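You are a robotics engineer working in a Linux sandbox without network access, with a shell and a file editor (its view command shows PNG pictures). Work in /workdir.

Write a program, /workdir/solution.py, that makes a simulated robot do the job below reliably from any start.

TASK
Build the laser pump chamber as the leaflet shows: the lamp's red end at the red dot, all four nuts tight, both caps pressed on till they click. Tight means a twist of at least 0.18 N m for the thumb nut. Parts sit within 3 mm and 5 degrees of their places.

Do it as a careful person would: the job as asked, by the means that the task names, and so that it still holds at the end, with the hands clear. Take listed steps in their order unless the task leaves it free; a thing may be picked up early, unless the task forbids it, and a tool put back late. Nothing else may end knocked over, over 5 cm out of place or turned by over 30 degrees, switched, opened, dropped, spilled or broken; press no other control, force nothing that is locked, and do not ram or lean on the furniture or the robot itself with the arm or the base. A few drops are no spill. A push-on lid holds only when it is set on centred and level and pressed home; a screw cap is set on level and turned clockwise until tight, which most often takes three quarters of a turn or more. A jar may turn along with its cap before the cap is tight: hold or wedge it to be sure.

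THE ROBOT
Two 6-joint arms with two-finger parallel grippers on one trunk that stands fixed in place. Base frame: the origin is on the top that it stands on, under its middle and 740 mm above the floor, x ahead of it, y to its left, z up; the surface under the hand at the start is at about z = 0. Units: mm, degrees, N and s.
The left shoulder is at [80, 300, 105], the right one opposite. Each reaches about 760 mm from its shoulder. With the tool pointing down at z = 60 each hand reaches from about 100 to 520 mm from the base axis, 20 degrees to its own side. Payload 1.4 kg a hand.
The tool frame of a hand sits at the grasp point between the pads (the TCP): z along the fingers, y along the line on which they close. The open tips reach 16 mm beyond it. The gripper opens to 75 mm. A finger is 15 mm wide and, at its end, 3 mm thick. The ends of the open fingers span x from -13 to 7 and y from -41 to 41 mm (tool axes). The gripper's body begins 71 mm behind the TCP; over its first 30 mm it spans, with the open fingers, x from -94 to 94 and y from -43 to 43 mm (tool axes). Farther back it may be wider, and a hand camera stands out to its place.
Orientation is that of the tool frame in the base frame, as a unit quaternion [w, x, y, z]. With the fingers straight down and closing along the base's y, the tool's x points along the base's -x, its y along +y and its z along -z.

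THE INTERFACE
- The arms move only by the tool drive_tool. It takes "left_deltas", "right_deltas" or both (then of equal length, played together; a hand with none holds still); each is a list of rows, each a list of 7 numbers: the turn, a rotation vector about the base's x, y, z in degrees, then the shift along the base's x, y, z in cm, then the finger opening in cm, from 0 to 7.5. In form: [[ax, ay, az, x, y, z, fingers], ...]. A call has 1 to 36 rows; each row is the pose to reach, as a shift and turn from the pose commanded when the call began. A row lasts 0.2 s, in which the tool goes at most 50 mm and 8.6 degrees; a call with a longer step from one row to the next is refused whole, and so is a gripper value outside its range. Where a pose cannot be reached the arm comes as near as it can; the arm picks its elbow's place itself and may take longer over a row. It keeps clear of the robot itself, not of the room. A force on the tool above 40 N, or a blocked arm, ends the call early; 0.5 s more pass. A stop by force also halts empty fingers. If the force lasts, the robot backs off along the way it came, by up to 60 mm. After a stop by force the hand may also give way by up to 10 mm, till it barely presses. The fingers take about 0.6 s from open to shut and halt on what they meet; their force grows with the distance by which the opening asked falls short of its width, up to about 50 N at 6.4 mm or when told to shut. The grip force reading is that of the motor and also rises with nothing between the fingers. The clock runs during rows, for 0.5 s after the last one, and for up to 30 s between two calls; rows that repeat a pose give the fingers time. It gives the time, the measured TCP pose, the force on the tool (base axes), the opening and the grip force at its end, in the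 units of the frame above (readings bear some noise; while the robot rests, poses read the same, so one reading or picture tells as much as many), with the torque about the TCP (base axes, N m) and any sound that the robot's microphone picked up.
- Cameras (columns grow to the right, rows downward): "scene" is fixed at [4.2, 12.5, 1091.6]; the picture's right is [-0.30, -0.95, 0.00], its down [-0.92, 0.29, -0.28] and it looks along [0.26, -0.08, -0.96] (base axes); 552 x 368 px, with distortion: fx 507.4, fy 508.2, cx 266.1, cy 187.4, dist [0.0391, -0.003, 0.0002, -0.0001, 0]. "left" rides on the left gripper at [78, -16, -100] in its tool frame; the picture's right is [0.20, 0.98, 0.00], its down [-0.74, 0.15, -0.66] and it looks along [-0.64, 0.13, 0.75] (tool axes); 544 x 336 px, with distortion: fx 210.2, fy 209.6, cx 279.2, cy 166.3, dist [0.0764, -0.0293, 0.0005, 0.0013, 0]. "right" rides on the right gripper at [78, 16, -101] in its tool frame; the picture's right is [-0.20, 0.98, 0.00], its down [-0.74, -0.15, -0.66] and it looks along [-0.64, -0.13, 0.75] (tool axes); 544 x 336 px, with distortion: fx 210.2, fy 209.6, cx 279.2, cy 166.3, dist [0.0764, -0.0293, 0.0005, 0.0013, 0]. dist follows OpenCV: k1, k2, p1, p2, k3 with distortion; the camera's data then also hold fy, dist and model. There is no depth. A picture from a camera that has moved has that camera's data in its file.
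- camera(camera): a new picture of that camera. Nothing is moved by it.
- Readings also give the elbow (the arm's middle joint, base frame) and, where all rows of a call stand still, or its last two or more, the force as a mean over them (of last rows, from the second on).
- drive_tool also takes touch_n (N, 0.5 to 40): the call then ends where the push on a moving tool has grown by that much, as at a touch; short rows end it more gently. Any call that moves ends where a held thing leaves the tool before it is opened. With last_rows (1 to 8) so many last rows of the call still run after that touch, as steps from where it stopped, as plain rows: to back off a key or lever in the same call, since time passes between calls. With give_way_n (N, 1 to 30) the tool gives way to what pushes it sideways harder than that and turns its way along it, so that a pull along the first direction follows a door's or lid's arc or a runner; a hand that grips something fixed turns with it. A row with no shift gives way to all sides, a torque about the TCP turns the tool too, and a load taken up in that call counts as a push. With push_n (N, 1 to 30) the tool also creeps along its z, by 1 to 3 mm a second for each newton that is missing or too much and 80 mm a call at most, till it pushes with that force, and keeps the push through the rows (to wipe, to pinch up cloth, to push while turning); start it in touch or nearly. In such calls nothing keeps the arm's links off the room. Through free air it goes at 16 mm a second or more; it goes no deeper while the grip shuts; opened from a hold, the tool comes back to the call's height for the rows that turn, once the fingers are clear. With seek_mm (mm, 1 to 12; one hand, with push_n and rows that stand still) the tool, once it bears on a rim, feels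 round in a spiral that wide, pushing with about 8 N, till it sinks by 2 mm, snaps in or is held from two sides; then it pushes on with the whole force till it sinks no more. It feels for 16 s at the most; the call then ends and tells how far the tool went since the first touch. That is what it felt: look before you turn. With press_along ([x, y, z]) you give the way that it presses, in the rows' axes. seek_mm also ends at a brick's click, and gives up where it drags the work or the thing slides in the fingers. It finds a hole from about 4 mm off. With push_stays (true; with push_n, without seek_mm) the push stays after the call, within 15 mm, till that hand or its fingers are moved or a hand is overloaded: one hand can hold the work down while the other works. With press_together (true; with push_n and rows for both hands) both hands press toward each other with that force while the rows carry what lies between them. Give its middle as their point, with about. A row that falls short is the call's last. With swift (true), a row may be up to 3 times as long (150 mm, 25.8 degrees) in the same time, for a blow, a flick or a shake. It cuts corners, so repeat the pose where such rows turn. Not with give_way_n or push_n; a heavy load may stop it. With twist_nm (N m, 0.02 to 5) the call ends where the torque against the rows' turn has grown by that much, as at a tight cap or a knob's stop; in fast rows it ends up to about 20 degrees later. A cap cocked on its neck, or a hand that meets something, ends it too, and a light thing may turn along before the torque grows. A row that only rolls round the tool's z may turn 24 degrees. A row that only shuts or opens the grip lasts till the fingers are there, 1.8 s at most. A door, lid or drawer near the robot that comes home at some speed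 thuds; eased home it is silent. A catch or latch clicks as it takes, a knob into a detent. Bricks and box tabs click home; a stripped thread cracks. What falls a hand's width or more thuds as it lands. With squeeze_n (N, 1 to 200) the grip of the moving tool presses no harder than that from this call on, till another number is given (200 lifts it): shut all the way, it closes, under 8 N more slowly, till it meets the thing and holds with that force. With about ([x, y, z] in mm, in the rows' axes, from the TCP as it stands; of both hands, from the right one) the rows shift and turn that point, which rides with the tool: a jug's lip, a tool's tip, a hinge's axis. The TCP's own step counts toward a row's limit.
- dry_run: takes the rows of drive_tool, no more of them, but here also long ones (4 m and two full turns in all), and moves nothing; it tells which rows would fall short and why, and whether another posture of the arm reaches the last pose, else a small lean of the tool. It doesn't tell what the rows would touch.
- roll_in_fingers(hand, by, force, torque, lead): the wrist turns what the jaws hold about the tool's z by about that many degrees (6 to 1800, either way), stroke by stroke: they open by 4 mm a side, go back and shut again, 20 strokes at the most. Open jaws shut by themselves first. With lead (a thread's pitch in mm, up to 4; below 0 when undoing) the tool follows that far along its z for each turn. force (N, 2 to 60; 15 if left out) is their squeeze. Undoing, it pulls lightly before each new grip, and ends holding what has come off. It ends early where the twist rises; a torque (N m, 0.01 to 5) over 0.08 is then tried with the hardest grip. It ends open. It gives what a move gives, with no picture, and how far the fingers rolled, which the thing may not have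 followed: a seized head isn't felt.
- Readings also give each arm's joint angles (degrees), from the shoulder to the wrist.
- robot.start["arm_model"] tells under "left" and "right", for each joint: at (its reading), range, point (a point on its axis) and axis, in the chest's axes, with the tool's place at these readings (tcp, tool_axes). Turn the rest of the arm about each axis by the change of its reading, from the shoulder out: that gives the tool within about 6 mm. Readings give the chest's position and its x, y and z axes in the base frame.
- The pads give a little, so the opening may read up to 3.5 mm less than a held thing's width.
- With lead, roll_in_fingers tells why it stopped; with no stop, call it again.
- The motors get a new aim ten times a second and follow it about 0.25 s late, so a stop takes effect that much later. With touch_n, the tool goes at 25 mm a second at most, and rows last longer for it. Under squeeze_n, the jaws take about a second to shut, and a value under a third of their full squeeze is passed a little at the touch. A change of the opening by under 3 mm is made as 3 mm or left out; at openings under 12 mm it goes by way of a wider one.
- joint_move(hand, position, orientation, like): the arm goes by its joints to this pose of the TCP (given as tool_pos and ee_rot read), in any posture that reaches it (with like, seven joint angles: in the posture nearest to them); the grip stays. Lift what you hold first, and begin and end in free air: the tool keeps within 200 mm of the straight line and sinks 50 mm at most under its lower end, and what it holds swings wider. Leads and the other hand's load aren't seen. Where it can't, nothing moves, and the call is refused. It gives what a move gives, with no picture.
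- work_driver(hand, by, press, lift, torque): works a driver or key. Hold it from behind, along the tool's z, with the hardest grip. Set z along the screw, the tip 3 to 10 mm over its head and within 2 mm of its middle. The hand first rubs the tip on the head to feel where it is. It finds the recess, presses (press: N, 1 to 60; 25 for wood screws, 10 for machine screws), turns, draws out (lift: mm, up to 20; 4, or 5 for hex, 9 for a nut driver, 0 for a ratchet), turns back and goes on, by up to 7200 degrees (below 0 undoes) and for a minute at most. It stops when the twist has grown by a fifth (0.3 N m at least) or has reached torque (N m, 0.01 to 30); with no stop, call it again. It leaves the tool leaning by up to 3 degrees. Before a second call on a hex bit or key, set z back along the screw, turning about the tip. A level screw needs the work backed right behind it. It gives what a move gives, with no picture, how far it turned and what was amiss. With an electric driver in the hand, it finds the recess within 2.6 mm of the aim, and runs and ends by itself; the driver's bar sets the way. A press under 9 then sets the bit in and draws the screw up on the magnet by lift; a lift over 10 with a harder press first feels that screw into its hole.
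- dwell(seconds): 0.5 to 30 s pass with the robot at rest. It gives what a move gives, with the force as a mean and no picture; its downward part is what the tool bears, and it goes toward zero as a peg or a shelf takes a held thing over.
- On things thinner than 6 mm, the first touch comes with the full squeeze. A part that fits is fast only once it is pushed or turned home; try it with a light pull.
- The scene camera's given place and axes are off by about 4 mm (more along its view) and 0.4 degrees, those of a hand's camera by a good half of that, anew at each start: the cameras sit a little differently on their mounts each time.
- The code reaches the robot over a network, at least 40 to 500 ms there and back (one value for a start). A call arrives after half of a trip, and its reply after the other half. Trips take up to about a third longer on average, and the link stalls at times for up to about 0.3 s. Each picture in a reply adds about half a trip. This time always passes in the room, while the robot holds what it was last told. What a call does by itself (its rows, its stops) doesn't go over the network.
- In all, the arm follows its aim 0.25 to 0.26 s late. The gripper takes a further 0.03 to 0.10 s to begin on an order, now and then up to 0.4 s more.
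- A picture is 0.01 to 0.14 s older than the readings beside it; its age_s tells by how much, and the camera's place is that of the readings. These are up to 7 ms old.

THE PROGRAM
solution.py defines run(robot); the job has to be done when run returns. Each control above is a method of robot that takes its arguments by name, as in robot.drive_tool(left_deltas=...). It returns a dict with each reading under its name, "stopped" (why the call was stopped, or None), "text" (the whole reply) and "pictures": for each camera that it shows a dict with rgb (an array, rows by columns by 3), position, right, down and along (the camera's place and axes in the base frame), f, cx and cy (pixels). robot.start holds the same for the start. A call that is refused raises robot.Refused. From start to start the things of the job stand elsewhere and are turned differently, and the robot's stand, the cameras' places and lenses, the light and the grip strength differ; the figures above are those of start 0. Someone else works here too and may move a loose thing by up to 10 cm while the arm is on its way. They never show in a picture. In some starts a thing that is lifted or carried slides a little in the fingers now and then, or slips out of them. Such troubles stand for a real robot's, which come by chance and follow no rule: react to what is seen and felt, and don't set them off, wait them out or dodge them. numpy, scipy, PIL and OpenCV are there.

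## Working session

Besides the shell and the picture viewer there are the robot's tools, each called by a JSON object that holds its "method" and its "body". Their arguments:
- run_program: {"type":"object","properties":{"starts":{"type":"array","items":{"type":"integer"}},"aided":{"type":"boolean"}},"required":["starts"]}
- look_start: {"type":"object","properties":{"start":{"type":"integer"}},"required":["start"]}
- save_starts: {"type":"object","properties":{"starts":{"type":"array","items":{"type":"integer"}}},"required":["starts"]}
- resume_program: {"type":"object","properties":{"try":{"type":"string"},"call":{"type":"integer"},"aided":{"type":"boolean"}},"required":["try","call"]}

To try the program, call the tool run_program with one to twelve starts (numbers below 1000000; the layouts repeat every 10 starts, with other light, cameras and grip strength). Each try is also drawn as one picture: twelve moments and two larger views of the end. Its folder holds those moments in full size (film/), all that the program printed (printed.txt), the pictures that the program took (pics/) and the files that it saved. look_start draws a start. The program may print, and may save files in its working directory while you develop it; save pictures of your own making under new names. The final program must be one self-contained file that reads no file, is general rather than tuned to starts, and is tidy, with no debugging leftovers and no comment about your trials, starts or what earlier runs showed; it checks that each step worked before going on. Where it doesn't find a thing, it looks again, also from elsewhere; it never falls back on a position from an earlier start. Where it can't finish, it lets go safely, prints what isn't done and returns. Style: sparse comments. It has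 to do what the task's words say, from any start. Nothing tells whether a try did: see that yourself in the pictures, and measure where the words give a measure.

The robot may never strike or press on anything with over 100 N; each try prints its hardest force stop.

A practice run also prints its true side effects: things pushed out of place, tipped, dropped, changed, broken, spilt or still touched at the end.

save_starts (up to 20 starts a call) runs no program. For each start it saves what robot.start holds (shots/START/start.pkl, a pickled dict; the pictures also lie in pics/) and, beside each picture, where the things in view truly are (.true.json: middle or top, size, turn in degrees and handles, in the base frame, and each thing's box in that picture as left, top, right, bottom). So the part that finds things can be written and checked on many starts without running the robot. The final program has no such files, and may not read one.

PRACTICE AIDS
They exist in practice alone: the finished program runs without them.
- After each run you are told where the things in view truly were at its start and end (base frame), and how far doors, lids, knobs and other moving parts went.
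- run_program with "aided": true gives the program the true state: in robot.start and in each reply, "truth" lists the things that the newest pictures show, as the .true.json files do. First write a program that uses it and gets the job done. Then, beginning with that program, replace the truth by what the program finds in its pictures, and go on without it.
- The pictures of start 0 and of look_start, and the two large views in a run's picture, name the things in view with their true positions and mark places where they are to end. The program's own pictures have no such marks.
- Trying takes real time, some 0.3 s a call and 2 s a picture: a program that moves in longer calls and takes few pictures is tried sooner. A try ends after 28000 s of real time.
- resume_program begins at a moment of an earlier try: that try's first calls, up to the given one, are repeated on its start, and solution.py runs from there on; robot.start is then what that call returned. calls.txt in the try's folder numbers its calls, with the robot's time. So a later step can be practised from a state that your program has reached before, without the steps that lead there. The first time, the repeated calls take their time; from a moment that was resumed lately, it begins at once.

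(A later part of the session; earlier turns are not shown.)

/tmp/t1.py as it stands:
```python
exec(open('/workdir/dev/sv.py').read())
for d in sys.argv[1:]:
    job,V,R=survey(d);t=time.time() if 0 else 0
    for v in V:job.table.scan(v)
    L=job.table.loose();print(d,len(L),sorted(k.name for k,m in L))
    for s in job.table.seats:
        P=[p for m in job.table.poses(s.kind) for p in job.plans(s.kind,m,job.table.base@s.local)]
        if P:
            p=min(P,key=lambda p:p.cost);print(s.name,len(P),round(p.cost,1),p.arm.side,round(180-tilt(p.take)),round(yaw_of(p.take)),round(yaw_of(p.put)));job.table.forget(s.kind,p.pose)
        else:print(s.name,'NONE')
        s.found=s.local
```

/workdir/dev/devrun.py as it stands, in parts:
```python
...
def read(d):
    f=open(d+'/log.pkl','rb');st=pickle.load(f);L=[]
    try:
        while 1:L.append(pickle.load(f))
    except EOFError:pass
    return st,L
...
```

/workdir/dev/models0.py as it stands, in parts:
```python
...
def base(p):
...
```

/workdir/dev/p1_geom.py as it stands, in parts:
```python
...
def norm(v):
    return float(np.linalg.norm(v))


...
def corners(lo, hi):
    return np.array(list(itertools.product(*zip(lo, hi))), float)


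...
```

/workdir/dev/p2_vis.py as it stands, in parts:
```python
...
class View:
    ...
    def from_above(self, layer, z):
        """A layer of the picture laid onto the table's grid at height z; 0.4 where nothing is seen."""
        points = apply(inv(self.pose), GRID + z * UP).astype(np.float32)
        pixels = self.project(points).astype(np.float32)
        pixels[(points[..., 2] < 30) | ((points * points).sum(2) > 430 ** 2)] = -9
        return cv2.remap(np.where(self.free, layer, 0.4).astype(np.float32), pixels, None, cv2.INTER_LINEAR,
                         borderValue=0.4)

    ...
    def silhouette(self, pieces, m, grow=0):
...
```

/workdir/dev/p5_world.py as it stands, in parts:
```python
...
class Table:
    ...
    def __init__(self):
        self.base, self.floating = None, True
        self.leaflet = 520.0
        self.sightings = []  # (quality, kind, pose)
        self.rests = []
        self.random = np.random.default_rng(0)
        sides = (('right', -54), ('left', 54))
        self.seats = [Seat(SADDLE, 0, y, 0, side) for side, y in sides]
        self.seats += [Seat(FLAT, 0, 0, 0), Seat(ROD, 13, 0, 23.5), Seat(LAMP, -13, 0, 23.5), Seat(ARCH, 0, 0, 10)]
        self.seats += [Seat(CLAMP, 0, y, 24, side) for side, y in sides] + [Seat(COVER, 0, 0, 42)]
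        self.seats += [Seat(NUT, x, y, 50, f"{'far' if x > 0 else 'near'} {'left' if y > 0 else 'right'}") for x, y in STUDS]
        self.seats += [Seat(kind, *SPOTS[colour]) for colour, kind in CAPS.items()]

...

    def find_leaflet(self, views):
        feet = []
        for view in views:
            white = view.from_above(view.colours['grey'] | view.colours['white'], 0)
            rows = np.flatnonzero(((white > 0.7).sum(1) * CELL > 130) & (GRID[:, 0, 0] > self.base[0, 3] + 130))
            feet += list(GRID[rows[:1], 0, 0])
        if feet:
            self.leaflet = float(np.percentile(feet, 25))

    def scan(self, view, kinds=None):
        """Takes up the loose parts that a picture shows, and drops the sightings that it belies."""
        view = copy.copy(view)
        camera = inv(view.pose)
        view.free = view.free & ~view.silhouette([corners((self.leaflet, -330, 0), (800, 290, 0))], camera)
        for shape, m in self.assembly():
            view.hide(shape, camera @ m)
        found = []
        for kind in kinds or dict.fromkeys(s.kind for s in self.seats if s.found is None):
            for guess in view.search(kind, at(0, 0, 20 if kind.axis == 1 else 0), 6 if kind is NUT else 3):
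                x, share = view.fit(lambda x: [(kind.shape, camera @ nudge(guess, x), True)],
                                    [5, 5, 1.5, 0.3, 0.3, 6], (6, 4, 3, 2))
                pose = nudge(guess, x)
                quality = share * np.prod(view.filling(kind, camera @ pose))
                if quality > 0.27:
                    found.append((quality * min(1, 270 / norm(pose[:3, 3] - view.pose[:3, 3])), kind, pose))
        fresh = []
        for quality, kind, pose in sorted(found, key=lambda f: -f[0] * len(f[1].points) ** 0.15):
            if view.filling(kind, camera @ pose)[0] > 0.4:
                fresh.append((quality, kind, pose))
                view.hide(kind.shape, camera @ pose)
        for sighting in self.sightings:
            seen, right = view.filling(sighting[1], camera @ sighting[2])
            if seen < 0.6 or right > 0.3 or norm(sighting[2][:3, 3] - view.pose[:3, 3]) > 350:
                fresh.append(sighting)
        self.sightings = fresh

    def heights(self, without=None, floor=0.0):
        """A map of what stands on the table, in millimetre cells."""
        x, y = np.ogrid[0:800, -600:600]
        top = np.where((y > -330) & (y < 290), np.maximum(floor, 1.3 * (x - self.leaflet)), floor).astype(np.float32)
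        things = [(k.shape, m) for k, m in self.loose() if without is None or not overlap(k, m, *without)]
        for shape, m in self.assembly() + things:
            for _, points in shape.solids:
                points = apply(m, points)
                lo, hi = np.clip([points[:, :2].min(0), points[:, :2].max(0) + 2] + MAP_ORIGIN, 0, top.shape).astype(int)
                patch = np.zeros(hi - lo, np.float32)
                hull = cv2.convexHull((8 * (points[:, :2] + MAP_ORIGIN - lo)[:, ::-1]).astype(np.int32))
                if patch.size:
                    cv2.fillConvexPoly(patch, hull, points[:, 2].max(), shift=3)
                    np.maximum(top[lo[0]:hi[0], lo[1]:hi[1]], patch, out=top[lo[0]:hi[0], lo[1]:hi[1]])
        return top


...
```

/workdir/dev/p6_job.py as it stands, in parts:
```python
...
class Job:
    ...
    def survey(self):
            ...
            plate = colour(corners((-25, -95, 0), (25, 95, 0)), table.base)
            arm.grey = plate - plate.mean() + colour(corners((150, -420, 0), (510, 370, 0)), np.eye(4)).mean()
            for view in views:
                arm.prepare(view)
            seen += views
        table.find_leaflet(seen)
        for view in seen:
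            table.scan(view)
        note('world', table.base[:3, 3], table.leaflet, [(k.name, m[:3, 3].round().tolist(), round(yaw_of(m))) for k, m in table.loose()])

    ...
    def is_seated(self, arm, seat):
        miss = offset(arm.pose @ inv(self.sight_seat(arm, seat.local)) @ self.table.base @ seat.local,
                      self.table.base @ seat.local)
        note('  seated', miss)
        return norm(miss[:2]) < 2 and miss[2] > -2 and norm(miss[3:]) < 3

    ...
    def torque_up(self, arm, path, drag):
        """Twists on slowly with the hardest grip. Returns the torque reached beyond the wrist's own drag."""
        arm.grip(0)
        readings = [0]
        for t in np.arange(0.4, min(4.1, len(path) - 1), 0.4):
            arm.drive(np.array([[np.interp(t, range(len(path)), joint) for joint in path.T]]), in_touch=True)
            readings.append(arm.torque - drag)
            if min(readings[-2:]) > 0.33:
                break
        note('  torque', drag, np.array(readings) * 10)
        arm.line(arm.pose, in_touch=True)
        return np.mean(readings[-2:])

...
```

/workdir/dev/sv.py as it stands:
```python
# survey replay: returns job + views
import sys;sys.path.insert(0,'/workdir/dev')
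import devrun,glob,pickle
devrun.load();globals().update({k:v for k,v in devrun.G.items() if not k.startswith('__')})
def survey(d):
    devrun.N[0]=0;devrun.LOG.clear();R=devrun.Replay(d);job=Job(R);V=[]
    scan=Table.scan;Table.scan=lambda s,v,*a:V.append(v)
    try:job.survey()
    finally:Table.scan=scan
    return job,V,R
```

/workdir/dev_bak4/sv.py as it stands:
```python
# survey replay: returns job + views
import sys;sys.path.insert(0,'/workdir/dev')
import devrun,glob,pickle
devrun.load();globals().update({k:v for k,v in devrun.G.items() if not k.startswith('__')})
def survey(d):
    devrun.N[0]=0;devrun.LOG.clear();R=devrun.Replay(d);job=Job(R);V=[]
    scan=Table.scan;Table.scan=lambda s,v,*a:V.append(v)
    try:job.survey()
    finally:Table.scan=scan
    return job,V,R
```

View /workdir/v/a.png

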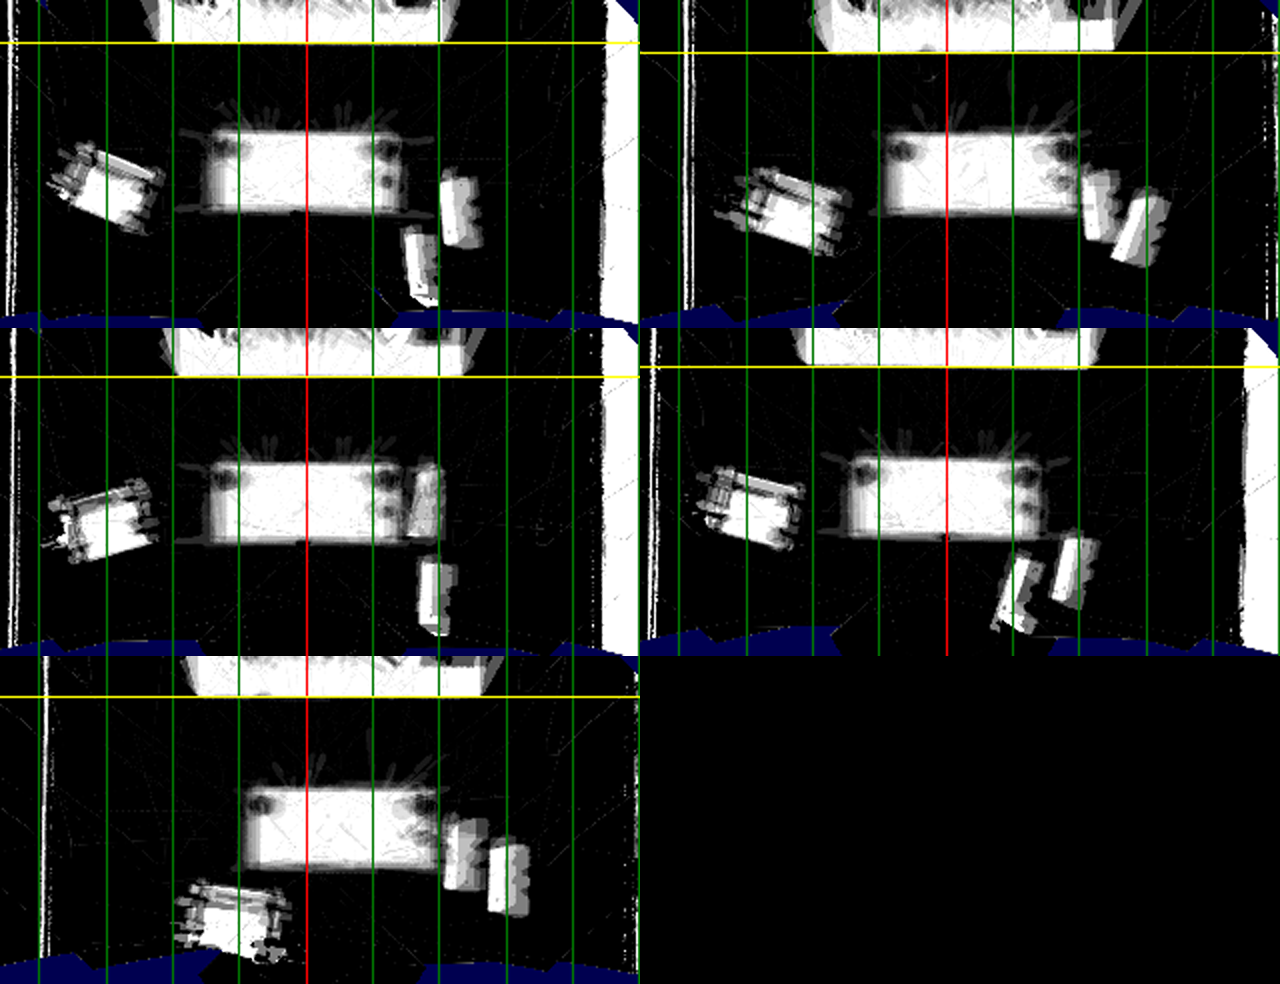

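```bash
cd /workdir && for r in 20 21 23; do ls -l --time-style=full-iso runs/020_start$r/state_38.pkl runs/020_start$r/log.pkl | awk '{print $5,$7,$9}'; done; du -sh runs; df -h /workdir | tail -1
cat > dev/ed.py <<'EOF'
def sub(f,a,b,n=1):
    s=open(f).read();assert a in s,(f,a);open(f,'w').write(s.replace(a,b,n))
def between(f,a,b,new):
    s=open(f).read();i=s.index(a);j=s.index(b,i) if b else len(s);open(f,'w').write(s[:i]+new+s[j:])
p1,p2,p3,p4,p5,p6=['/workdir/dev/'+x+'.py' for x in('p1_geom','p2_vis','p3_kin','p4_arm','p5_world','p6_job')]
EOF
python3 - <<'EOF'
exec(open('/workdir/dev/ed.py').read())
between(p5,'    def find_leaflet','    def scan','''    def find_leaflet(self, views):
        """Finds the foot of the leaflet, which leans backwards behind the base."""
        maps = np.array([view.from_above(view.colours['grey'] | view.colours['white'], 0) for view in views])
        white = (maps > 0.7).sum(0) > (maps < 0.1).sum(0)
        x, y = self.base[:2, 3]
        white &= (GRID[..., 0] > x + 130) & (np.abs(GRID[..., 1] - y) < 300)
        rows = np.flatnonzero(white.sum(1) * CELL > 200)
        if len(rows) > 3:
            x, y = GRID[rows[0], 0, 0] - 190, np.percentile(GRID[rows[3], white[rows[3]], 1], (2, 98)).mean()
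        self.leaflet = np.array([(x + 190 + 0.75 * z, y + side, z) for z in (0, 250) for side in (-218, 218)])

''')
sub(p5,"view.silhouette([corners((self.leaflet, -330, 0), (800, 290, 0))], camera)","view.silhouette([self.leaflet], camera)")
sub(p5,'''        top = np.where((y > -330) & (y < 290), np.maximum(floor, 1.3 * (x - self.leaflet)), floor).astype(np.float32)''',
'''        (foot, right, _), (_, left, _) = self.leaflet[:2]
        top = np.where((y > right) & (y < left), np.maximum(floor, 1.33 * (x - foot)), floor).astype(np.float32)''')
sub(p5,"        self.base, self.floating = None, True\n        self.leaflet = 520.0\n","        self.base, self.leaflet, self.floating = None, None, True\n")
sub(p5,"        self.rests = []\n","")
sub(p6,"return norm(miss[:2]) < 2 and miss[2] > -2","return norm(miss[:2]) < 3 and miss[2] > -2")
sub(p6,"table.leaflet, [","table.leaflet[:2], [")
sub(p6,"if min(readings[-2:]) > 0.33:","if min(readings[-2:]) > 0.31:")
EOF
cat >> /tmp/t1.py <<'EOF'
    print(job.table.leaflet[:2])
EOF
export OMP_NUM_THREADS=1; python3 /tmp/t1.py runs/020_start21 > /tmp/o1 2>&1 & python3 /tmp/t1.py runs/019_start2 > /tmp/o2 2>&1; wait; cat /tmp/o1 /tmp/o2
```

```text
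63528245 19:02:05.868900656 runs/020_start20/log.pkl
31089 18:42:20.408467745 runs/020_start20/state_38.pkl
45910125 18:47:05.600775634 runs/020_start21/log.pkl
30818 18:42:24.568467944 runs/020_start21/state_38.pkl
68059328 19:07:08.824538900 runs/020_start23/log.pkl
30899 18:42:27.623688987 runs/020_start23/state_38.pkl
1.4G	runs
/dev/vda        252G  3.1G   79G   4% /
runs/020_start21 15 ['arched reflector', 'blue cap', 'clamp', 'clamp', 'cover', 'flat reflector', 'lamp', 'laser rod', 'orange cap', 'saddle', 'saddle', 'thumb nut', 'thumb nut', 'thumb nut', 'thumb nut']
right saddle 74 1.9 right 0 -21 0
left saddle 32 3.9 right 5 7 0
flat reflector 26 4.9 left 10 3 -90
laser rod 21 5.4 left 10 -108 -90
lamp 24 4.4 left 5 -108 -90
arched reflector 14 4.1 left 10 -9 -90
right clamp 19 3.7 right 0 -4 0
left clamp 4 9.5 right 10 23 0
cover 14 2.9 right 5 -16 0
far right thumb nut 35 2.5 right 0 15 120
near left thumb nut 26 4.0 right 5 30 105
far left thumb nut 16 7.8 left 15 -60 15
near right thumb nut 11 3.7 right 0 -45 90
blue cap 11 5.4 left 15 -30 -90
orange cap 2 6.8 right 25 75 45
[[ 524. -253.    0.]
 [ 524.  183.    0.]]
runs/019_start2 15 ['arched reflector', 'blue cap', 'clamp', 'clamp', 'cover', 'flat reflector', 'lamp', 'laser rod', 'orange cap', 'saddle', 'saddle', 'thumb nut', 'thumb nut', 'thumb nut', 'thumb nut']
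right saddle 76 1.6 right 0 -1 0
left saddle 33 3.6 right 5 -2 0
flat reflector 26 4.9 left 10 -2 -90
laser rod 37 4.6 right 0 82 90
lamp 39 3.9 right 0 81 90
arched reflector 16 3.9 left 10 6 -90
right clamp 26 2.8 right 0 8 0
left clamp 11 7.1 right 20 -18 0
cover 14 2.2 right 0 3 0
far right thumb nut 35 2.8 right 0 45 90
near left thumb nut 28 3.9 right 5 15 105
far left thumb nut 18 6.3 right 10 75 105
near right thumb nut 12 6.3 right 8 -75 135
blue cap 14 4.2 left 0 -30 0
orange cap 2 6.7 right 25 60 45
[[ 539. -268.    0.]
 [ 539.  168.    0.]]
```

{"method": "run_program", "body": {"starts": [31,32,34,35,36,37,38,39,40,43], "aided": true}}

```text
start 31: the program ran to its end; ended at 1894 s after 725 calls; force stops 0; side effects: none; picture: runs/021_start31/film.png
truly, at the start (base frame, mm): tube saddle middle [288.0, -216.0, 12.0], turned -84.0 degrees; tube clamp middle [289.0, -325.0, 9.0], turned -94.0 degrees; tube saddle middle [254.0, -273.0, 12.0], turned -111.0 degrees; tube clamp middle [258.0, -400.0, 9.0], turned -68.0 degrees; flat reflector middle [437.0, 137.0, 7.0], turned 3.0 degrees; arched reflector middle [530.0, 231.0, 15.0], turned -9.0 degrees; laser rod middle [304.0, 209.0, 20.0], turned -108.0 degrees; arc lamp middle [259.0, 224.0, 20.0], turned -108.0 degrees; chamber cover middle [449.0, -347.0, 13.0], turned -106.0 degrees; thumb nut middle [460.0, -18.0, 8.0], turned -95.0 degrees; thumb nut middle [440.0, -71.0, 8.0], turned -102.0 degrees; thumb nut middle [478.0, -129.0, 8.0], turned -79.0 degrees; thumb nut middle [437.0, -205.0, 8.0], turned -104.0 degrees; blue port cap middle [456.0, 51.0, 11.0], turned -84.0 degrees; orange port cap middle [492.0, 27.0, 11.0], turned -101.0 degrees; tube rest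 middle [282.0, 216.0, 10.0], turned -108.0 degrees
truly, at the end (base frame, mm): tube saddle middle [333.0, 5.0, 32.0], turned -90.0 degrees; tube clamp middle [333.0, -104.0, 53.0], turned -90.0 degrees; tube saddle middle [333.0, -103.0, 32.0], turned -90.0 degrees; tube clamp middle [333.0, 4.0, 53.0], turned -90.0 degrees; laser rod middle [346.0, -49.0, 44.0], turned -90.0 degrees; arc lamp middle [320.0, -49.0, 44.0], turned -90.0 degrees; chamber cover middle [332.0, -50.0, 75.0], turned -90.0 degrees; thumb nut middle [369.0, 4.0, 77.0], turned -84.0 degrees; thumb nut middle [297.0, -104.0, 77.0], turned 9.0 degrees; thumb nut middle [297.0, 4.0, 77.0], turned -17.0 degrees; thumb nut middle [369.0, -104.0, 77.0], turned -6.0 degrees; blue port cap middle [363.0, 57.0, 32.0], turned -144.0 degrees; orange port cap middle [363.0, -157.0, 32.0], turned -132.0 degrees; tube rest middle [283.0, 215.0, 10.0], turned -112.0 degrees; push knob middle [383.0, 500.0, 9.0], turned -90.0 degrees; push knob middle [433.0, 500.0, 9.0], turned -90.0 degrees
Trouble with the left clamp: the clamp does not go into its seat.
Not done: []

start 32: the program ran to its end; ended at 1829 s after 740 calls; force stops 0; side effects: none; picture: runs/021_start32/film.png
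truly, at the start (base frame, mm): tube saddle middle [297.0, -221.0, 12.0], turned -92.0 degrees; tube clamp middle [425.0, -228.0, 9.0], turned -107.0 degrees; tube saddle middle [264.0, -285.0, 12.0], turned -90.0 degrees; tube clamp middle [344.0, -345.0, 9.0], turned -82.0 degrees; flat reflector middle [454.0, 124.0, 7.0], turned -1.0 degrees; arched reflector middle [348.0, 282.0, 15.0], turned 7.0 degrees; laser rod middle [227.0, 99.0, 20.0], turned -97.0 degrees; arc lamp middle [179.0, 105.0, 20.0], turned -97.0 degrees; chamber cover middle [464.0, -337.0, 13.0], turned -87.0 degrees; thumb nut middle [452.0, 15.0, 8.0], turned -70.0 degrees; thumb nut middle [462.0, -47.0, 8.0], turned -96.0 degrees; thumb nut middle [452.0, -108.0, 8.0], turned -124.0 degrees; thumb nut middle [495.0, -159.0, 8.0], turned -70.0 degrees; blue port cap middle [351.0, 141.0, 11.0], turned -69.0 degrees; orange port cap middle [499.0, 59.0, 11.0], turned -110.0 degrees; push knob middle [383.0, 500.0, 9.0], turned -90.0 degrees
truly, at the end (base frame, mm): tube saddle middle [333.0, -104.0, 32.0], turned -90.0 degrees; tube clamp middle [332.0, 4.0, 53.0], turned -90.0 degrees; tube saddle middle [333.0, 5.0, 32.0], turned -90.0 degrees; tube clamp middle [333.0, -104.0, 53.0], turned -90.0 degrees; laser rod middle [346.0, -50.0, 44.0], turned -90.0 degrees; arc lamp middle [320.0, -50.0, 44.0], turned -90.0 degrees; chamber cover middle [332.0, -50.0, 75.0], turned -90.0 degrees; thumb nut middle [297.0, -104.0, 77.0], turned 114.0 degrees; thumb nut middle [369.0, 4.0, 77.0], turned -154.0 degrees; thumb nut middle [369.0, -104.0, 77.0], turned -100.0 degrees; thumb nut middle [297.0, 4.0, 77.0], turned 1.0 degrees; blue port cap middle [363.0, 57.0, 32.0], turned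 -39.0 degrees; orange port cap middle [363.0, -157.0, 32.0], turned -126.0 degrees; push knob middle [333.0, 500.0, 9.0], turned -90.0 degrees; push knob middle [283.0, 500.0, 9.0], turned -90.0 degrees; push knob middle [383.0, 500.0, 9.0], turned -90.0 degrees
Trouble with the lamp: the lamp is not where it was.
Not done: []

start 34: the program ran to its end; ended at 1809 s after 737 calls; force stops 1, the hardest at 40 N; side effects: head cap orange is still touched; picture: runs/021_start34/film.png
truly, at the start (base frame, mm): tube saddle middle [351.0, -218.0, 12.0], turned -78.0 degrees; tube clamp middle [353.0, -285.0, 9.0], turned -119.0 degrees; tube saddle middle [221.0, -204.0, 12.0], turned -102.0 degrees; tube clamp middle [339.0, -387.0, 9.0], turned -125.0 degrees; flat reflector middle [450.0, 139.0, 7.0], turned 15.0 degrees; arched reflector middle [450.0, 241.0, 15.0], turned 1.0 degrees; laser rod middle [315.0, 233.0, 20.0], turned -115.0 degrees; arc lamp middle [272.0, 253.0, 20.0], turned -115.0 degrees; chamber cover middle [463.0, -335.0, 13.0], turned -90.0 degrees; thumb nut middle [447.0, 7.0, 8.0], turned -75.0 degrees; thumb nut middle [490.0, -48.0, 8.0], turned -117.0 degrees; thumb nut middle [493.0, -95.0, 8.0], turned -80.0 degrees; thumb nut middle [465.0, -206.0, 8.0], turned -115.0 degrees; blue port cap middle [490.0, 15.0, 11.0], turned -76.0 degrees; orange port cap middle [436.0, 65.0, 11.0], turned -104.0 degrees; tube rest middle [294.0, 242.0, 10.0], turned -115.0 degrees
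truly, at the end (base frame, mm): tube saddle middle [333.0, -104.0, 32.0], turned -90.0 degrees; tube clamp middle [333.0, -104.0, 53.0], turned -90.0 degrees; tube saddle middle [333.0, 5.0, 32.0], turned -90.0 degrees; tube clamp middle [333.0, 4.0, 53.0], turned -90.0 degrees; flat reflector middle [333.0, -50.0, 27.0], turned -90.0 degrees; arched reflector middle [334.0, -50.0, 46.0], turned -90.0 degrees; laser rod middle [346.0, -51.0, 44.0], turned 90.0 degrees; arc lamp middle [320.0, -49.0, 44.0], turned -90.0 degrees; chamber cover middle [332.0, -51.0, 75.0], turned -90.0 degrees; thumb nut middle [297.0, 4.0, 77.0], turned -67.0 degrees; thumb nut middle [297.0, -104.0, 77.0], turned -95.0 degrees; thumb nut middle [369.0, 4.0, 77.0], turned -45.0 degrees; thumb nut middle [369.0, -104.0, 77.0], turned -62.0 degrees; blue port cap middle [363.0, 57.0, 32.0], turned -106.0 degrees; orange port cap middle [363.0, -157.0, 32.0], turned -180.0 degrees; tube rest middle [296.0, 241.0, 10.0], turned -115.0 degrees
Trouble with the arched reflector: the arched reflector is not where it was.
Trouble with the cover: the right arm was held up on its way.
Trouble with the cover: the cover slipped out of the fingers.
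Trouble with the orange cap: a move was refused: row 2 steps farther than a row can; nothing moved.
Trouble with parking: the right arm was held up on its way.
Not done: ['orange cap']

start 35: the program ran to its end; ended at 2356 s after 995 calls; force stops 0; side effects: none; picture: runs/021_start35/film.png
truly, at the start (base frame, mm): tube saddle middle [187.0, -206.0, 12.0], turned -98.0 degrees; tube clamp middle [242.0, -333.0, 9.0], turned -83.0 degrees; tube saddle middle [314.0, -238.0, 12.0], turned -65.0 degrees; tube clamp middle [318.0, -404.0, 9.0], turned -88.0 degrees; flat reflector middle [436.0, 147.0, 7.0], turned 0.0 degrees; arched reflector middle [517.0, 225.0, 15.0], turned -10.0 degrees; laser rod middle [313.0, 214.0, 20.0], turned -117.0 degrees; arc lamp middle [270.0, 235.0, 20.0], turned -117.0 degrees; chamber cover middle [451.0, -302.0, 13.0], turned -93.0 degrees; thumb nut middle [491.0, -91.0, 8.0], turned -106.0 degrees; thumb nut middle [462.0, -17.0, 8.0], turned -118.0 degrees; thumb nut middle [432.0, -95.0, 8.0], turned -75.0 degrees; thumb nut middle [440.0, -201.0, 8.0], turned -117.0 degrees; blue port cap middle [454.0, 69.0, 11.0], turned -120.0 degrees; orange port cap middle [503.0, 57.0, 11.0], turned -94.0 degrees; tube rest middle [292.0, 224.0, 10.0], turned -117.0 degrees
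truly, at the end (base frame, mm): tube saddle middle [333.0, 5.0, 32.0], turned -90.0 degrees; tube clamp middle [333.0, -104.0, 53.0], turned -90.0 degrees; tube saddle middle [334.0, -104.0, 32.0], turned -90.0 degrees; tube clamp middle [333.0, 4.0, 53.0], turned -90.0 degrees; laser rod middle [346.0, -50.0, 44.0], turned 90.0 degrees; arc lamp middle [320.0, -49.0, 44.0], turned -90.0 degrees; chamber cover middle [332.0, -51.0, 75.0], turned -90.0 degrees; thumb nut middle [369.0, 4.0, 77.0], turned -70.0 degrees; thumb nut middle [297.0, -104.0, 77.0], turned 22.0 degrees; thumb nut middle [297.0, 4.0, 77.0], turned 13.0 degrees; thumb nut middle [369.0, -104.0, 77.0], turned -77.0 degrees; blue port cap middle [363.0, 57.0, 32.0], turned -35.0 degrees; orange port cap middle [363.0, -157.0, 32.0], turned -109.0 degrees; tube rest middle [291.0, 225.0, 10.0], turned -117.0 degrees; push knob middle [333.0, 500.0, 9.0], turned -90.0 degrees; push knob middle [283.0, 500.0, 9.0], turned -90.0 degrees
Trouble with the left clamp: the clamp does not go into its seat.
Trouble with the left clamp: the clamp does not go into its seat.
Trouble with the left clamp: the clamp does not go into its seat.
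Trouble with the left clamp: the clamp does not go into its seat.
Trouble with the left clamp: the clamp does not go into its seat.
Not done: []

start 36: the program ran to its end; ended at 1349 s after 654 calls; force stops 0; side effects: head clamp is still touched; picture: runs/021_start36/film.png
truly, at the start (base frame, mm): tube saddle middle [320.0, -170.0, 12.0], turned -93.0 degrees; tube clamp middle [295.0, -278.0, 9.0], turned -85.0 degrees; tube saddle middle [210.0, -212.0, 12.0], turned -124.0 degrees; tube clamp middle [367.0, -342.0, 9.0], turned -71.0 degrees; flat reflector middle [446.0, 197.0, 7.0], turned -6.0 degrees; arched reflector middle [473.0, 306.0, 15.0], turned 25.0 degrees; laser rod middle [349.0, 215.0, 20.0], turned -93.0 degrees; arc lamp middle [301.0, 217.0, 20.0], turned -93.0 degrees; chamber cover middle [437.0, -233.0, 13.0], turned -89.0 degrees; thumb nut middle [450.0, 51.0, 8.0], turned -85.0 degrees; thumb nut middle [467.0, -2.0, 8.0], turned -56.0 degrees; thumb nut middle [477.0, -83.0, 8.0], turned -68.0 degrees; thumb nut middle [434.0, -134.0, 8.0], turned -99.0 degrees; blue port cap middle [449.0, 110.0, 11.0], turned -83.0 degrees; orange port cap middle [491.0, 75.0, 11.0], turned -79.0 degrees; tube rest middle [325.0, 216.0, 10.0], turned -93.0 degrees
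truly, at the end (base frame, mm): tube saddle middle [333.0, -54.0, 32.0], turned -90.0 degrees; tube clamp middle [333.0, -55.0, 53.0], turned -90.0 degrees; tube saddle middle [333.0, 55.0, 32.0], turned -90.0 degrees; tube clamp middle [297.0, -338.0, 127.0], turned -90.0 degrees; flat reflector middle [333.0, 0.0, 27.0], turned -90.0 degrees; arched reflector middle [334.0, 2.0, 46.0], turned -90.0 degrees; laser rod middle [346.0, 0.0, 44.0], turned -90.0 degrees; arc lamp middle [320.0, 0.0, 44.0], turned -90.0 degrees; chamber cover middle [437.0, -233.0, 13.0], turned -89.0 degrees; thumb nut middle [450.0, 51.0, 8.0], turned -85.0 degrees; thumb nut middle [467.0, -2.0, 8.0], turned -56.0 degrees; thumb nut middle [477.0, -83.0, 8.0], turned -68.0 degrees; thumb nut middle [434.0, -134.0, 8.0], turned -99.0 degrees; blue port cap middle [449.0, 110.0, 11.0], turned -83.0 degrees; orange port cap middle [491.0, 75.0, 11.0], turned -79.0 degrees; tube rest middle [325.0, 216.0, 10.0], turned -93.0 degrees
Trouble with the left clamp: the clamp does not go into its seat.
Trouble with the left clamp: the clamp does not go into its seat.
Trouble with the left clamp: the clamp does not go into its seat.
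Trouble with the left clamp: the clamp does not go into its seat.
Trouble with the left clamp: the clamp does not go into its seat.
Trouble with the left clamp: the clamp does not go into its seat.
Trouble with the left clamp: the clamp does not go into its seat.
Not done: ['left clamp', 'cover', 'far right thumb nut', 'near left thumb nut', 'far left thumb nut', 'near right thumb nut', 'blue cap', 'orange cap']

start 37: the program ran to its end; ended at 1625 s after 716 calls; force stops 0; side effects: none; picture: runs/021_start37/film.png
truly, at the start (base frame, mm): tube saddle middle [312.0, -180.0, 12.0], turned -81.0 degrees; tube clamp middle [291.0, -273.0, 9.0], turned -88.0 degrees; tube saddle middle [268.0, -238.0, 12.0], turned -90.0 degrees; tube clamp middle [385.0, -353.0, 9.0], turned -110.0 degrees; flat reflector middle [420.0, 181.0, 7.0], turned -24.0 degrees; arched reflector middle [447.0, 324.0, 15.0], turned 13.0 degrees; laser rod middle [326.0, 286.0, 20.0], turned -90.0 degrees; arc lamp middle [278.0, 286.0, 20.0], turned -90.0 degrees; chamber cover middle [449.0, -236.0, 13.0], turned -88.0 degrees; thumb nut middle [484.0, 56.0, 8.0], turned -69.0 degrees; thumb nut middle [423.0, 6.0, 8.0], turned -92.0 degrees; thumb nut middle [471.0, -9.0, 8.0], turned -124.0 degrees; thumb nut middle [469.0, -77.0, 8.0], turned -97.0 degrees; blue port cap middle [421.0, 71.0, 11.0], turned -97.0 degrees; orange port cap middle [486.0, 103.0, 11.0], turned -81.0 degrees; tube rest middle [303.0, 286.0, 10.0], turned -90.0 degrees
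truly, at the end (base frame, mm): tube saddle middle [332.0, -53.0, 32.0], turned -90.0 degrees; tube clamp middle [333.0, -54.0, 53.0], turned -90.0 degrees; tube saddle middle [333.0, 55.0, 32.0], turned -90.0 degrees; laser rod middle [346.0, 0.0, 44.0], turned -90.0 degrees; arc lamp middle [320.0, 1.0, 44.0], turned -90.0 degrees; chamber cover middle [332.0, 0.0, 75.0], turned -90.0 degrees; thumb nut middle [297.0, 54.0, 77.0], turned -28.0 degrees; thumb nut middle [297.0, -54.0, 77.0], turned 19.0 degrees; thumb nut middle [369.0, 54.0, 77.0], turned -30.0 degrees; thumb nut middle [369.0, -54.0, 77.0], turned -62.0 degrees; blue port cap middle [363.0, 107.0, 32.0], turned -66.0 degrees; orange port cap middle [363.0, -107.0, 32.0], turned -53.0 degrees; tube rest middle [301.0, 286.0, 10.0], turned -90.0 degrees; push knob middle [333.0, 550.0, 9.0], turned -90.0 degrees; push knob middle [383.0, 550.0, 9.0], turned -90.0 degrees; push knob middle [433.0, 550.0, 9.0], turned -90.0 degrees
Trouble with the blue cap: the blue cap did not come between the fingers.
Trouble with the blue cap: the blue cap did not come between the fingers.
Not done: []

start 38: the program ran to its end; ended at 2376 s after 933 calls; force stops 0; side effects: none; picture: runs/021_start38/film.png
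truly, at the start (base frame, mm): tube saddle middle [206.0, -105.0, 12.0], turned -109.0 degrees; tube clamp middle [349.0, -267.0, 9.0], turned -113.0 degrees; tube saddle middle [235.0, -182.0, 12.0], turned -101.0 degrees; tube clamp middle [335.0, -345.0, 9.0], turned -122.0 degrees; flat reflector middle [449.0, 198.0, 7.0], turned 28.0 degrees; arched reflector middle [461.0, 327.0, 15.0], turned 5.0 degrees; laser rod middle [339.0, 270.0, 20.0], turned -104.0 degrees; arc lamp middle [292.0, 281.0, 20.0], turned -104.0 degrees; chamber cover middle [471.0, -267.0, 13.0], turned -90.0 degrees; thumb nut middle [496.0, 6.0, 8.0], turned -105.0 degrees; thumb nut middle [437.0, -11.0, 8.0], turned -92.0 degrees; thumb nut middle [468.0, -58.0, 8.0], turned -82.0 degrees; thumb nut middle [353.0, -170.0, 8.0], turned -58.0 degrees; blue port cap middle [434.0, 41.0, 11.0], turned -105.0 degrees; orange port cap middle [442.0, 112.0, 11.0], turned -99.0 degrees; tube rest middle [316.0, 275.0, 10.0], turned -104.0 degrees
truly, at the end (base frame, mm): tube saddle middle [333.0, -53.0, 32.0], turned -90.0 degrees; tube clamp middle [333.0, -54.0, 53.0], turned -90.0 degrees; laser rod middle [346.0, 1.0, 44.0], turned 90.0 degrees; arc lamp middle [320.0, 1.0, 44.0], turned -90.0 degrees; chamber cover middle [333.0, -1.0, 75.0], turned -90.0 degrees; thumb nut middle [369.0, 54.0, 77.0], turned -40.0 degrees; thumb nut middle [297.0, 54.0, 77.0], turned 171.0 degrees; thumb nut middle [297.0, -54.0, 77.0], turned 43.0 degrees; thumb nut middle [369.0, -54.0, 77.0], turned -17.0 degrees; blue port cap middle [363.0, 107.0, 32.0], turned -61.0 degrees; orange port cap middle [363.0, -107.0, 32.0], turned -72.0 degrees; tube rest middle [315.0, 275.0, 10.0], turned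 -104.0 degrees; push knob middle [333.0, 550.0, 9.0], turned -90.0 degrees; push knob middle [283.0, 550.0, 9.0], turned -90.0 degrees; push knob middle [383.0, 550.0, 9.0], turned -90.0 degrees; push knob middle [433.0, 550.0, 9.0], turned -90.0 degrees
Trouble with the right clamp: the clamp did not come between the fingers.
Trouble with the left clamp: the clamp does not go into its seat.
Trouble with the left clamp: the clamp does not go into its seat.
Trouble with the far left thumb nut: the thumb nut does not go into its seat.
Not done: []

start 39: the program ran to its end; ended at 2035 s after 817 calls; force stops 0; side effects: none; picture: runs/021_start39/film.png
truly, at the start (base frame, mm): tube saddle middle [357.0, -171.0, 12.0], turned -89.0 degrees; tube clamp middle [229.0, -139.0, 9.0], turned -101.0 degrees; tube saddle middle [215.0, -216.0, 12.0], turned -102.0 degrees; tube clamp middle [281.0, -339.0, 9.0], turned -97.0 degrees; flat reflector middle [459.0, 193.0, 7.0], turned -31.0 degrees; arched reflector middle [468.0, 321.0, 15.0], turned -38.0 degrees; laser rod middle [347.0, 280.0, 20.0], turned -86.0 degrees; arc lamp middle [299.0, 277.0, 20.0], turned -86.0 degrees; chamber cover middle [455.0, -291.0, 13.0], turned -85.0 degrees; thumb nut middle [493.0, -30.0, 8.0], turned -87.0 degrees; thumb nut middle [449.0, 48.0, 8.0], turned -121.0 degrees; thumb nut middle [486.0, -76.0, 8.0], turned -105.0 degrees; thumb nut middle [434.0, -87.0, 8.0], turned -70.0 degrees; blue port cap middle [353.0, 164.0, 11.0], turned -92.0 degrees; orange port cap middle [496.0, 120.0, 11.0], turned -96.0 degrees; tube rest middle [324.0, 279.0, 10.0], turned -86.0 degrees
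truly, at the end (base frame, mm): tube saddle middle [333.0, 54.0, 32.0], turned -90.0 degrees; tube clamp middle [333.0, 54.0, 53.0], turned -90.0 degrees; tube saddle middle [333.0, -54.0, 32.0], turned -90.0 degrees; tube clamp middle [333.0, -54.0, 53.0], turned -90.0 degrees; laser rod middle [346.0, -1.0, 44.0], turned -90.0 degrees; arc lamp middle [320.0, 1.0, 44.0], turned -90.0 degrees; chamber cover middle [333.0, -1.0, 75.0], turned -90.0 degrees; thumb nut middle [297.0, -54.0, 77.0], turned -52.0 degrees; thumb nut middle [297.0, 54.0, 77.0], turned 155.0 degrees; thumb nut middle [369.0, 54.0, 77.0], turned -53.0 degrees; thumb nut middle [369.0, -54.0, 77.0], turned -1.0 degrees; orange port cap middle [363.0, -107.0, 32.0], turned -72.0 degrees; tube rest middle [322.0, 279.0, 10.0], turned -87.0 degrees; pump chamber leaflet middle [632.0, 0.0, 133.0], turned -90.0 degrees
Trouble with the arched reflector: the arched reflector is not where it was.
Not done: []

start 40: the program ran to its end; ended at 1788 s after 808 calls; force stops 0; side effects: none; picture: runs/021_start40/film.png
truly, at the start (base frame, mm): tube saddle middle [202.0, -166.0, 12.0], turned -84.0 degrees; tube clamp middle [298.0, -282.0, 9.0], turned -78.0 degrees; tube saddle middle [279.0, -215.0, 12.0], turned -84.0 degrees; tube clamp middle [265.0, -351.0, 9.0], turned -87.0 degrees; flat reflector middle [442.0, 209.0, 7.0], turned -14.0 degrees; arched reflector middle [441.0, 345.0, 15.0], turned -6.0 degrees; laser rod middle [331.0, 272.0, 20.0], turned -111.0 degrees; arc lamp middle [286.0, 289.0, 20.0], turned -111.0 degrees; chamber cover middle [449.0, -284.0, 13.0], turned -91.0 degrees; thumb nut middle [451.0, 44.0, 8.0], turned -65.0 degrees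; thumb nut middle [485.0, -23.0, 8.0], turned -90.0 degrees; thumb nut middle [365.0, -160.0, 8.0], turned -78.0 degrees; thumb nut middle [422.0, -155.0, 8.0], turned -119.0 degrees; blue port cap middle [448.0, 90.0, 11.0], turned -98.0 degrees; orange port cap middle [443.0, 134.0, 11.0], turned -112.0 degrees; tube rest middle [309.0, 281.0, 10.0], turned -111.0 degrees
truly, at the end (base frame, mm): tube saddle middle [333.0, 55.0, 32.0], turned -90.0 degrees; tube clamp middle [332.0, -55.0, 53.0], turned -90.0 degrees; tube saddle middle [333.0, -55.0, 32.0], turned -90.0 degrees; laser rod middle [346.0, 1.0, 44.0], turned 90.0 degrees; arc lamp middle [320.0, 1.0, 44.0], turned -90.0 degrees; chamber cover middle [332.0, -1.0, 75.0], turned -90.0 degrees; thumb nut middle [297.0, 54.0, 77.0], turned -12.0 degrees; thumb nut middle [369.0, 54.0, 77.0], turned -29.0 degrees; thumb nut middle [297.0, -54.0, 77.0], turned -12.0 degrees; thumb nut middle [369.0, -54.0, 77.0], turned -62.0 degrees; blue port cap middle [363.0, 107.0, 32.0], turned -25.0 degrees; orange port cap middle [363.0, -107.0, 32.0], turned 141.0 degrees; tube rest middle [310.0, 280.0, 10.0], turned -111.0 degrees; push knob middle [333.0, 550.0, 9.0], turned -90.0 degrees; push knob middle [283.0, 550.0, 9.0], turned -90.0 degrees; push knob middle [383.0, 550.0, 9.0], turned -90.0 degrees
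Trouble with the left saddle: the saddle is not where it was.
Trouble with the orange cap: the left arm was held up on its way.
Not done: []

start 43: the program ran to its end; ended at 1924 s after 784 calls; force stops 0; side effects: none; picture: runs/021_start43/film.png
truly, at the start (base frame, mm): tube saddle middle [203.0, -182.0, 12.0], turned -92.0 degrees; tube clamp middle [254.0, -247.0, 9.0], turned -91.0 degrees; tube saddle middle [335.0, -167.0, 12.0], turned -99.0 degrees; tube clamp middle [260.0, -315.0, 9.0], turned -84.0 degrees; flat reflector middle [440.0, 180.0, 7.0], turned 0.0 degrees; arched reflector middle [467.0, 283.0, 15.0], turned 29.0 degrees; laser rod middle [329.0, 296.0, 20.0], turned -74.0 degrees; arc lamp middle [283.0, 283.0, 20.0], turned -74.0 degrees; chamber cover middle [444.0, -307.0, 13.0], turned -104.0 degrees; thumb nut middle [452.0, 48.0, 8.0], turned -88.0 degrees; thumb nut middle [492.0, 3.0, 8.0], turned -103.0 degrees; thumb nut middle [428.0, -85.0, 8.0], turned -79.0 degrees; thumb nut middle [441.0, -150.0, 8.0], turned -81.0 degrees; blue port cap middle [421.0, 112.0, 11.0], turned -103.0 degrees; orange port cap middle [484.0, 122.0, 11.0], turned -94.0 degrees; tube rest middle [307.0, 290.0, 10.0], turned -74.0 degrees
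truly, at the end (base frame, mm): tube saddle middle [334.0, -54.0, 32.0], turned -90.0 degrees; tube clamp middle [333.0, -54.0, 53.0], turned -90.0 degrees; laser rod middle [346.0, 1.0, 44.0], turned -90.0 degrees; arc lamp middle [320.0, 1.0, 44.0], turned -90.0 degrees; chamber cover middle [332.0, 0.0, 75.0], turned -90.0 degrees; thumb nut middle [297.0, 54.0, 77.0], turned -137.0 degrees; thumb nut middle [297.0, -54.0, 77.0], turned -85.0 degrees; thumb nut middle [369.0, 54.0, 77.0], turned -94.0 degrees; thumb nut middle [369.0, -54.0, 77.0], turned -23.0 degrees; blue port cap middle [363.0, 107.0, 32.0], turned -74.0 degrees; orange port cap middle [363.0, -107.0, 32.0], turned -63.0 degrees; tube rest middle [306.0, 289.0, 10.0], turned -74.0 degrees; push knob middle [333.0, 550.0, 9.0], turned -90.0 degrees; push knob middle [283.0, 550.0, 9.0], turned -90.0 degrees; push knob middle [383.0, 550.0, 9.0], turned -90.0 degrees; push knob middle [433.0, 550.0, 9.0], turned -90.0 degrees
Trouble with the far left thumb nut: the thumb nut is not where it was.
Trouble with the far left thumb nut: the thumb nut is not where it was.
Trouble with the near right thumb nut: the thumb nut is not where it was.
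Not done: []
```

```bash
cd /workdir; for r in 31 32 34 35 36 37 38 39 40 43; do echo == $r; grep -E "plan clamp|AGAIN|PLACED.*clamp" runs/021_start$r/notes.txt | cut -c1-90 | awk '{if($2=="AGAIN")printf " A"; else if($2=="plan") printf "\n%s",$0; else printf " OK"}'; echo; done; awk -F'[# ]' '$2>=203 && $2<=250' runs/021_start36/notes.txt | cut -c1-150
```

```text
== 31

#177 plan clamp 3.89 right 0.09 [-39.0 0.0 20.0] -3.62 -0.01 OK
#201 plan clamp 9.50 right 9.98 [36.2 0.0 20.7] 22.49 -0.01 A A A A
#261 plan clamp 9.06 right 10.04 [36.2 -0.0 20.7] 22.10 -0.01 OK
== 32

#192 plan clamp 2.78 right 0.19 [39.0 0.0 20.0] 7.88 -0.45 OK
#216 plan clamp 7.10 right 20.04 [44.5 0.0 20.9] -17.89 -0.45 OK
== 34

#184 plan clamp 5.46 right 0.03 [-39.0 0.0 20.0] -29.23 -0.17 OK
#207 plan clamp 7.00 right 19.97 [44.5 0.0 20.9] -35.36 -0.17 OK
== 35

#183 plan clamp 2.70 right 0.14 [39.0 0.0 20.0] 7.25 -0.02 OK
#205 plan clamp 7.16 right 19.96 [-44.5 0.0 20.9] 1.96 -0.02 A A A A
#270 plan clamp 7.39 right 9.69 [36.2 0.0 20.7] 1.92 -0.02 A A A A
#331 plan clamp 7.39 right 9.65 [36.2 0.0 20.7] 1.73 -0.02 A A A A
#391 plan clamp 7.39 right 9.68 [36.2 -0.0 20.7] 1.49 -0.02 A A A A
#454 plan clamp 7.17 right 19.66 [-44.5 0.0 20.9] 2.40 -0.02 A A A A
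#521 plan clamp 8.74 right 29.71 [-47.0 0.0 20.6] 2.24 -0.02 OK
== 36
 A A
#206 plan clamp 5.01 right 0.08 [39.0 -0.0 20.0] 4.62 -0.64 OK
#232 plan clamp 8.98 right 15.00 [34.9 0.0 20.9] 18.45 -0.64 A A A A
#291 plan clamp 9.22 right 14.85 [34.9 -0.0 20.9] 18.12 -0.64 A A A A
#355 plan clamp 9.15 right 14.77 [34.9 0.0 20.9] 18.14 -0.64 A A A A
#416 plan clamp 9.22 right 14.65 [34.9 0.0 20.9] 18.00 -0.64 A A A A
#475 plan clamp 9.27 right 14.61 [34.9 0.0 20.9] 17.73 -0.64 A A A A
#535 plan clamp 9.27 right 14.48 [34.9 0.0 20.9] 17.82 -0.64 A A A A
#597 plan clamp 9.35 right 14.41 [34.9 0.0 20.9] 17.84 -0.64 A A A A
== 37

#182 plan clamp 4.16 right 0.08 [39.0 0.0 20.0] 2.57 0.01 OK
#207 plan clamp 6.89 right 20.10 [44.5 -0.0 20.9] -20.10 0.01 OK
== 38

#182 plan clamp 5.60 right 0.06 [-39.0 0.0 20.0] -23.66 -1.19
#189 plan clamp 6.45 right 20.03 [44.5 -0.0 20.9] -32.77 -1.19 OK
#218 plan clamp 7.15 right 19.95 [44.5 -0.0 20.9] -23.31 -1.19 A A A A
#285 plan clamp 7.15 right 20.29 [44.5 0.0 20.9] -23.57 -1.19 A A A A
#349 plan clamp 7.94 right 25.45 [45.8 0.0 20.8] -23.71 -1.19 OK A A A A
== 39

#259 plan clamp 3.23 right 0.07 [-39.0 0.0 20.0] -7.04 -0.08 A OK
#296 plan clamp 8.34 right 19.99 [44.5 -0.0 20.9] -10.45 -0.08 OK A A A
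== 40

#192 plan clamp 4.64 right 0.07 [39.0 0.0 20.0] 10.26 -1.29 OK
#216 plan clamp 8.23 right 15.80 [43.4 0.0 20.9] 1.95 178.71 OK
== 43

#231 plan clamp 3.70 right 4.92 [37.6 -0.0 20.4] 6.31 -0.14 OK
#257 plan clamp 7.11 right 19.95 [44.5 0.0 20.9] -1.21 -0.14 OK
#204 refit arched reflector 0.79 1.00 0.99 [0.3 1.2 0.6 0.0 0.0 0.1] Terr[3.1 -0.9 -0.3]y-90t0
#204 PLACED arched reflector True 0.79 True [0.3 1.2 0.6 0.0 0.0 0.1] T[333.0 1.0 46.0]y-90t0
#204 CHECKPOINT
#206 plan clamp 5.01 right 0.08 [39.0 -0.0 20.0] 4.62 -0.64
#208 refit clamp 0.53 0.75 0.49 [-0.0 1.7 -0.2 -0.0 0.0 0.4] Terr[0.3 0.5 -2.0]y-85t0
#211 refit clamp 0.41 0.82 0.91 [0.1 -0.3 -0.1 0.0 0.0 -0.5] Terr[0.4 0.2 -2.1]y-85t0
#214 gripped [1.2 -0.4 -0.3 -0.1 -0.0 0.1] [-0.1 -0.8 0.7 0.0 -0.1 0.1] 17.20
#216   wide [-0.3 -0.7 -0.2 -0.3 0.9 -0.6] 0.45 [2.7 0.5 -5.4 0.3 4.1 0.4] 0.57
#216 hold clamp 0.45 [-0.3 -0.7 -0.2 -0.3 0.9 -0.6] 17.20 Terr[0.1 -0.6 -2.1]y-85t1
#219 hold clamp 0.56 [-0.1 0.2 0.1 0.1 -0.1 0.1] 17.20 Terr[3.5 -1.1 -1.6]y-90t1
#221   down 35.20 [1.3 -0.4 -32.8 0.1 0.1 -0.2]
#222   rub 35.20 [0.1 0.1 -26.5 -0.3 0.4 -0.2]
#223   down 22.60 [0.2 0.0 -19.8 -0.3 0.4 -0.2]
#224   rub 22.60 [0.6 -0.2 -13.6 -0.3 0.4 -0.0]
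#226   home [0.2 -0.0 2.1 -0.3 0.3 -0.2]
#227 hold clamp 0.78 [0.0 0.1 -0.0 0.1 0.0 0.3] 17.10 Terr[3.7 -0.3 -1.8]y-90t1
#227   seated [-0.2 0.3 1.8 -0.1 0.3 0.1]
#231 refit clamp 0.71 0.76 0.11 [-0.3 -0.5 -0.7 0.1 -0.2 0.0] Terr[1.8 -0.4 -1.1]y-90t0
#231 PLACED right clamp True 0.71 True [-0.3 -0.5 -0.7 0.1 -0.2 0.0] T[333.0 -55.0 53.0]y-90t0
#231 CHECKPOINT
#232 plan clamp 8.98 right 15.00 [34.9 0.0 20.9] 18.45 -0.64
#234 refit clamp 0.53 0.72 0.96 [-0.8 -0.2 -1.1 -0.0 0.1 -0.6] Terr[-1.1 -3.2 -3.4]y-71t0
#237 refit clamp 0.49 0.87 0.99 [-0.1 1.8 0.4 -0.1 0.0 0.2] Terr[-1.2 -1.4 -3.0]y-71t0
#239 gripped [0.8 -0.7 1.3 -0.3 -0.1 -0.2] [0.5 0.8 1.9 -0.2 -0.1 0.0] 17.20
#241 hold clamp 0.53 [0.7 0.3 -0.2 0.2 0.2 0.4] 17.10 Terr[-1.8 -1.5 -2.6]y-72t0
#244 hold clamp 0.58 [-0.1 0.1 -0.1 0.1 -0.1 -0.0] 17.10 Terr[5.1 -1.1 -0.3]y-90t1
#246   down 35.20 [0.0 -0.0 -28.5 0.2 -0.1 -0.0]
#247   down 22.60 [-0.3 -1.2 -22.4 -0.4 0.2 -0.3]
#248   rub 22.60 [2.0 -1.3 -17.2 -0.2 0.0 -0.2]
#250   home [1.3 -1.2 -15.7 -1.7 1.0 -0.4]
```

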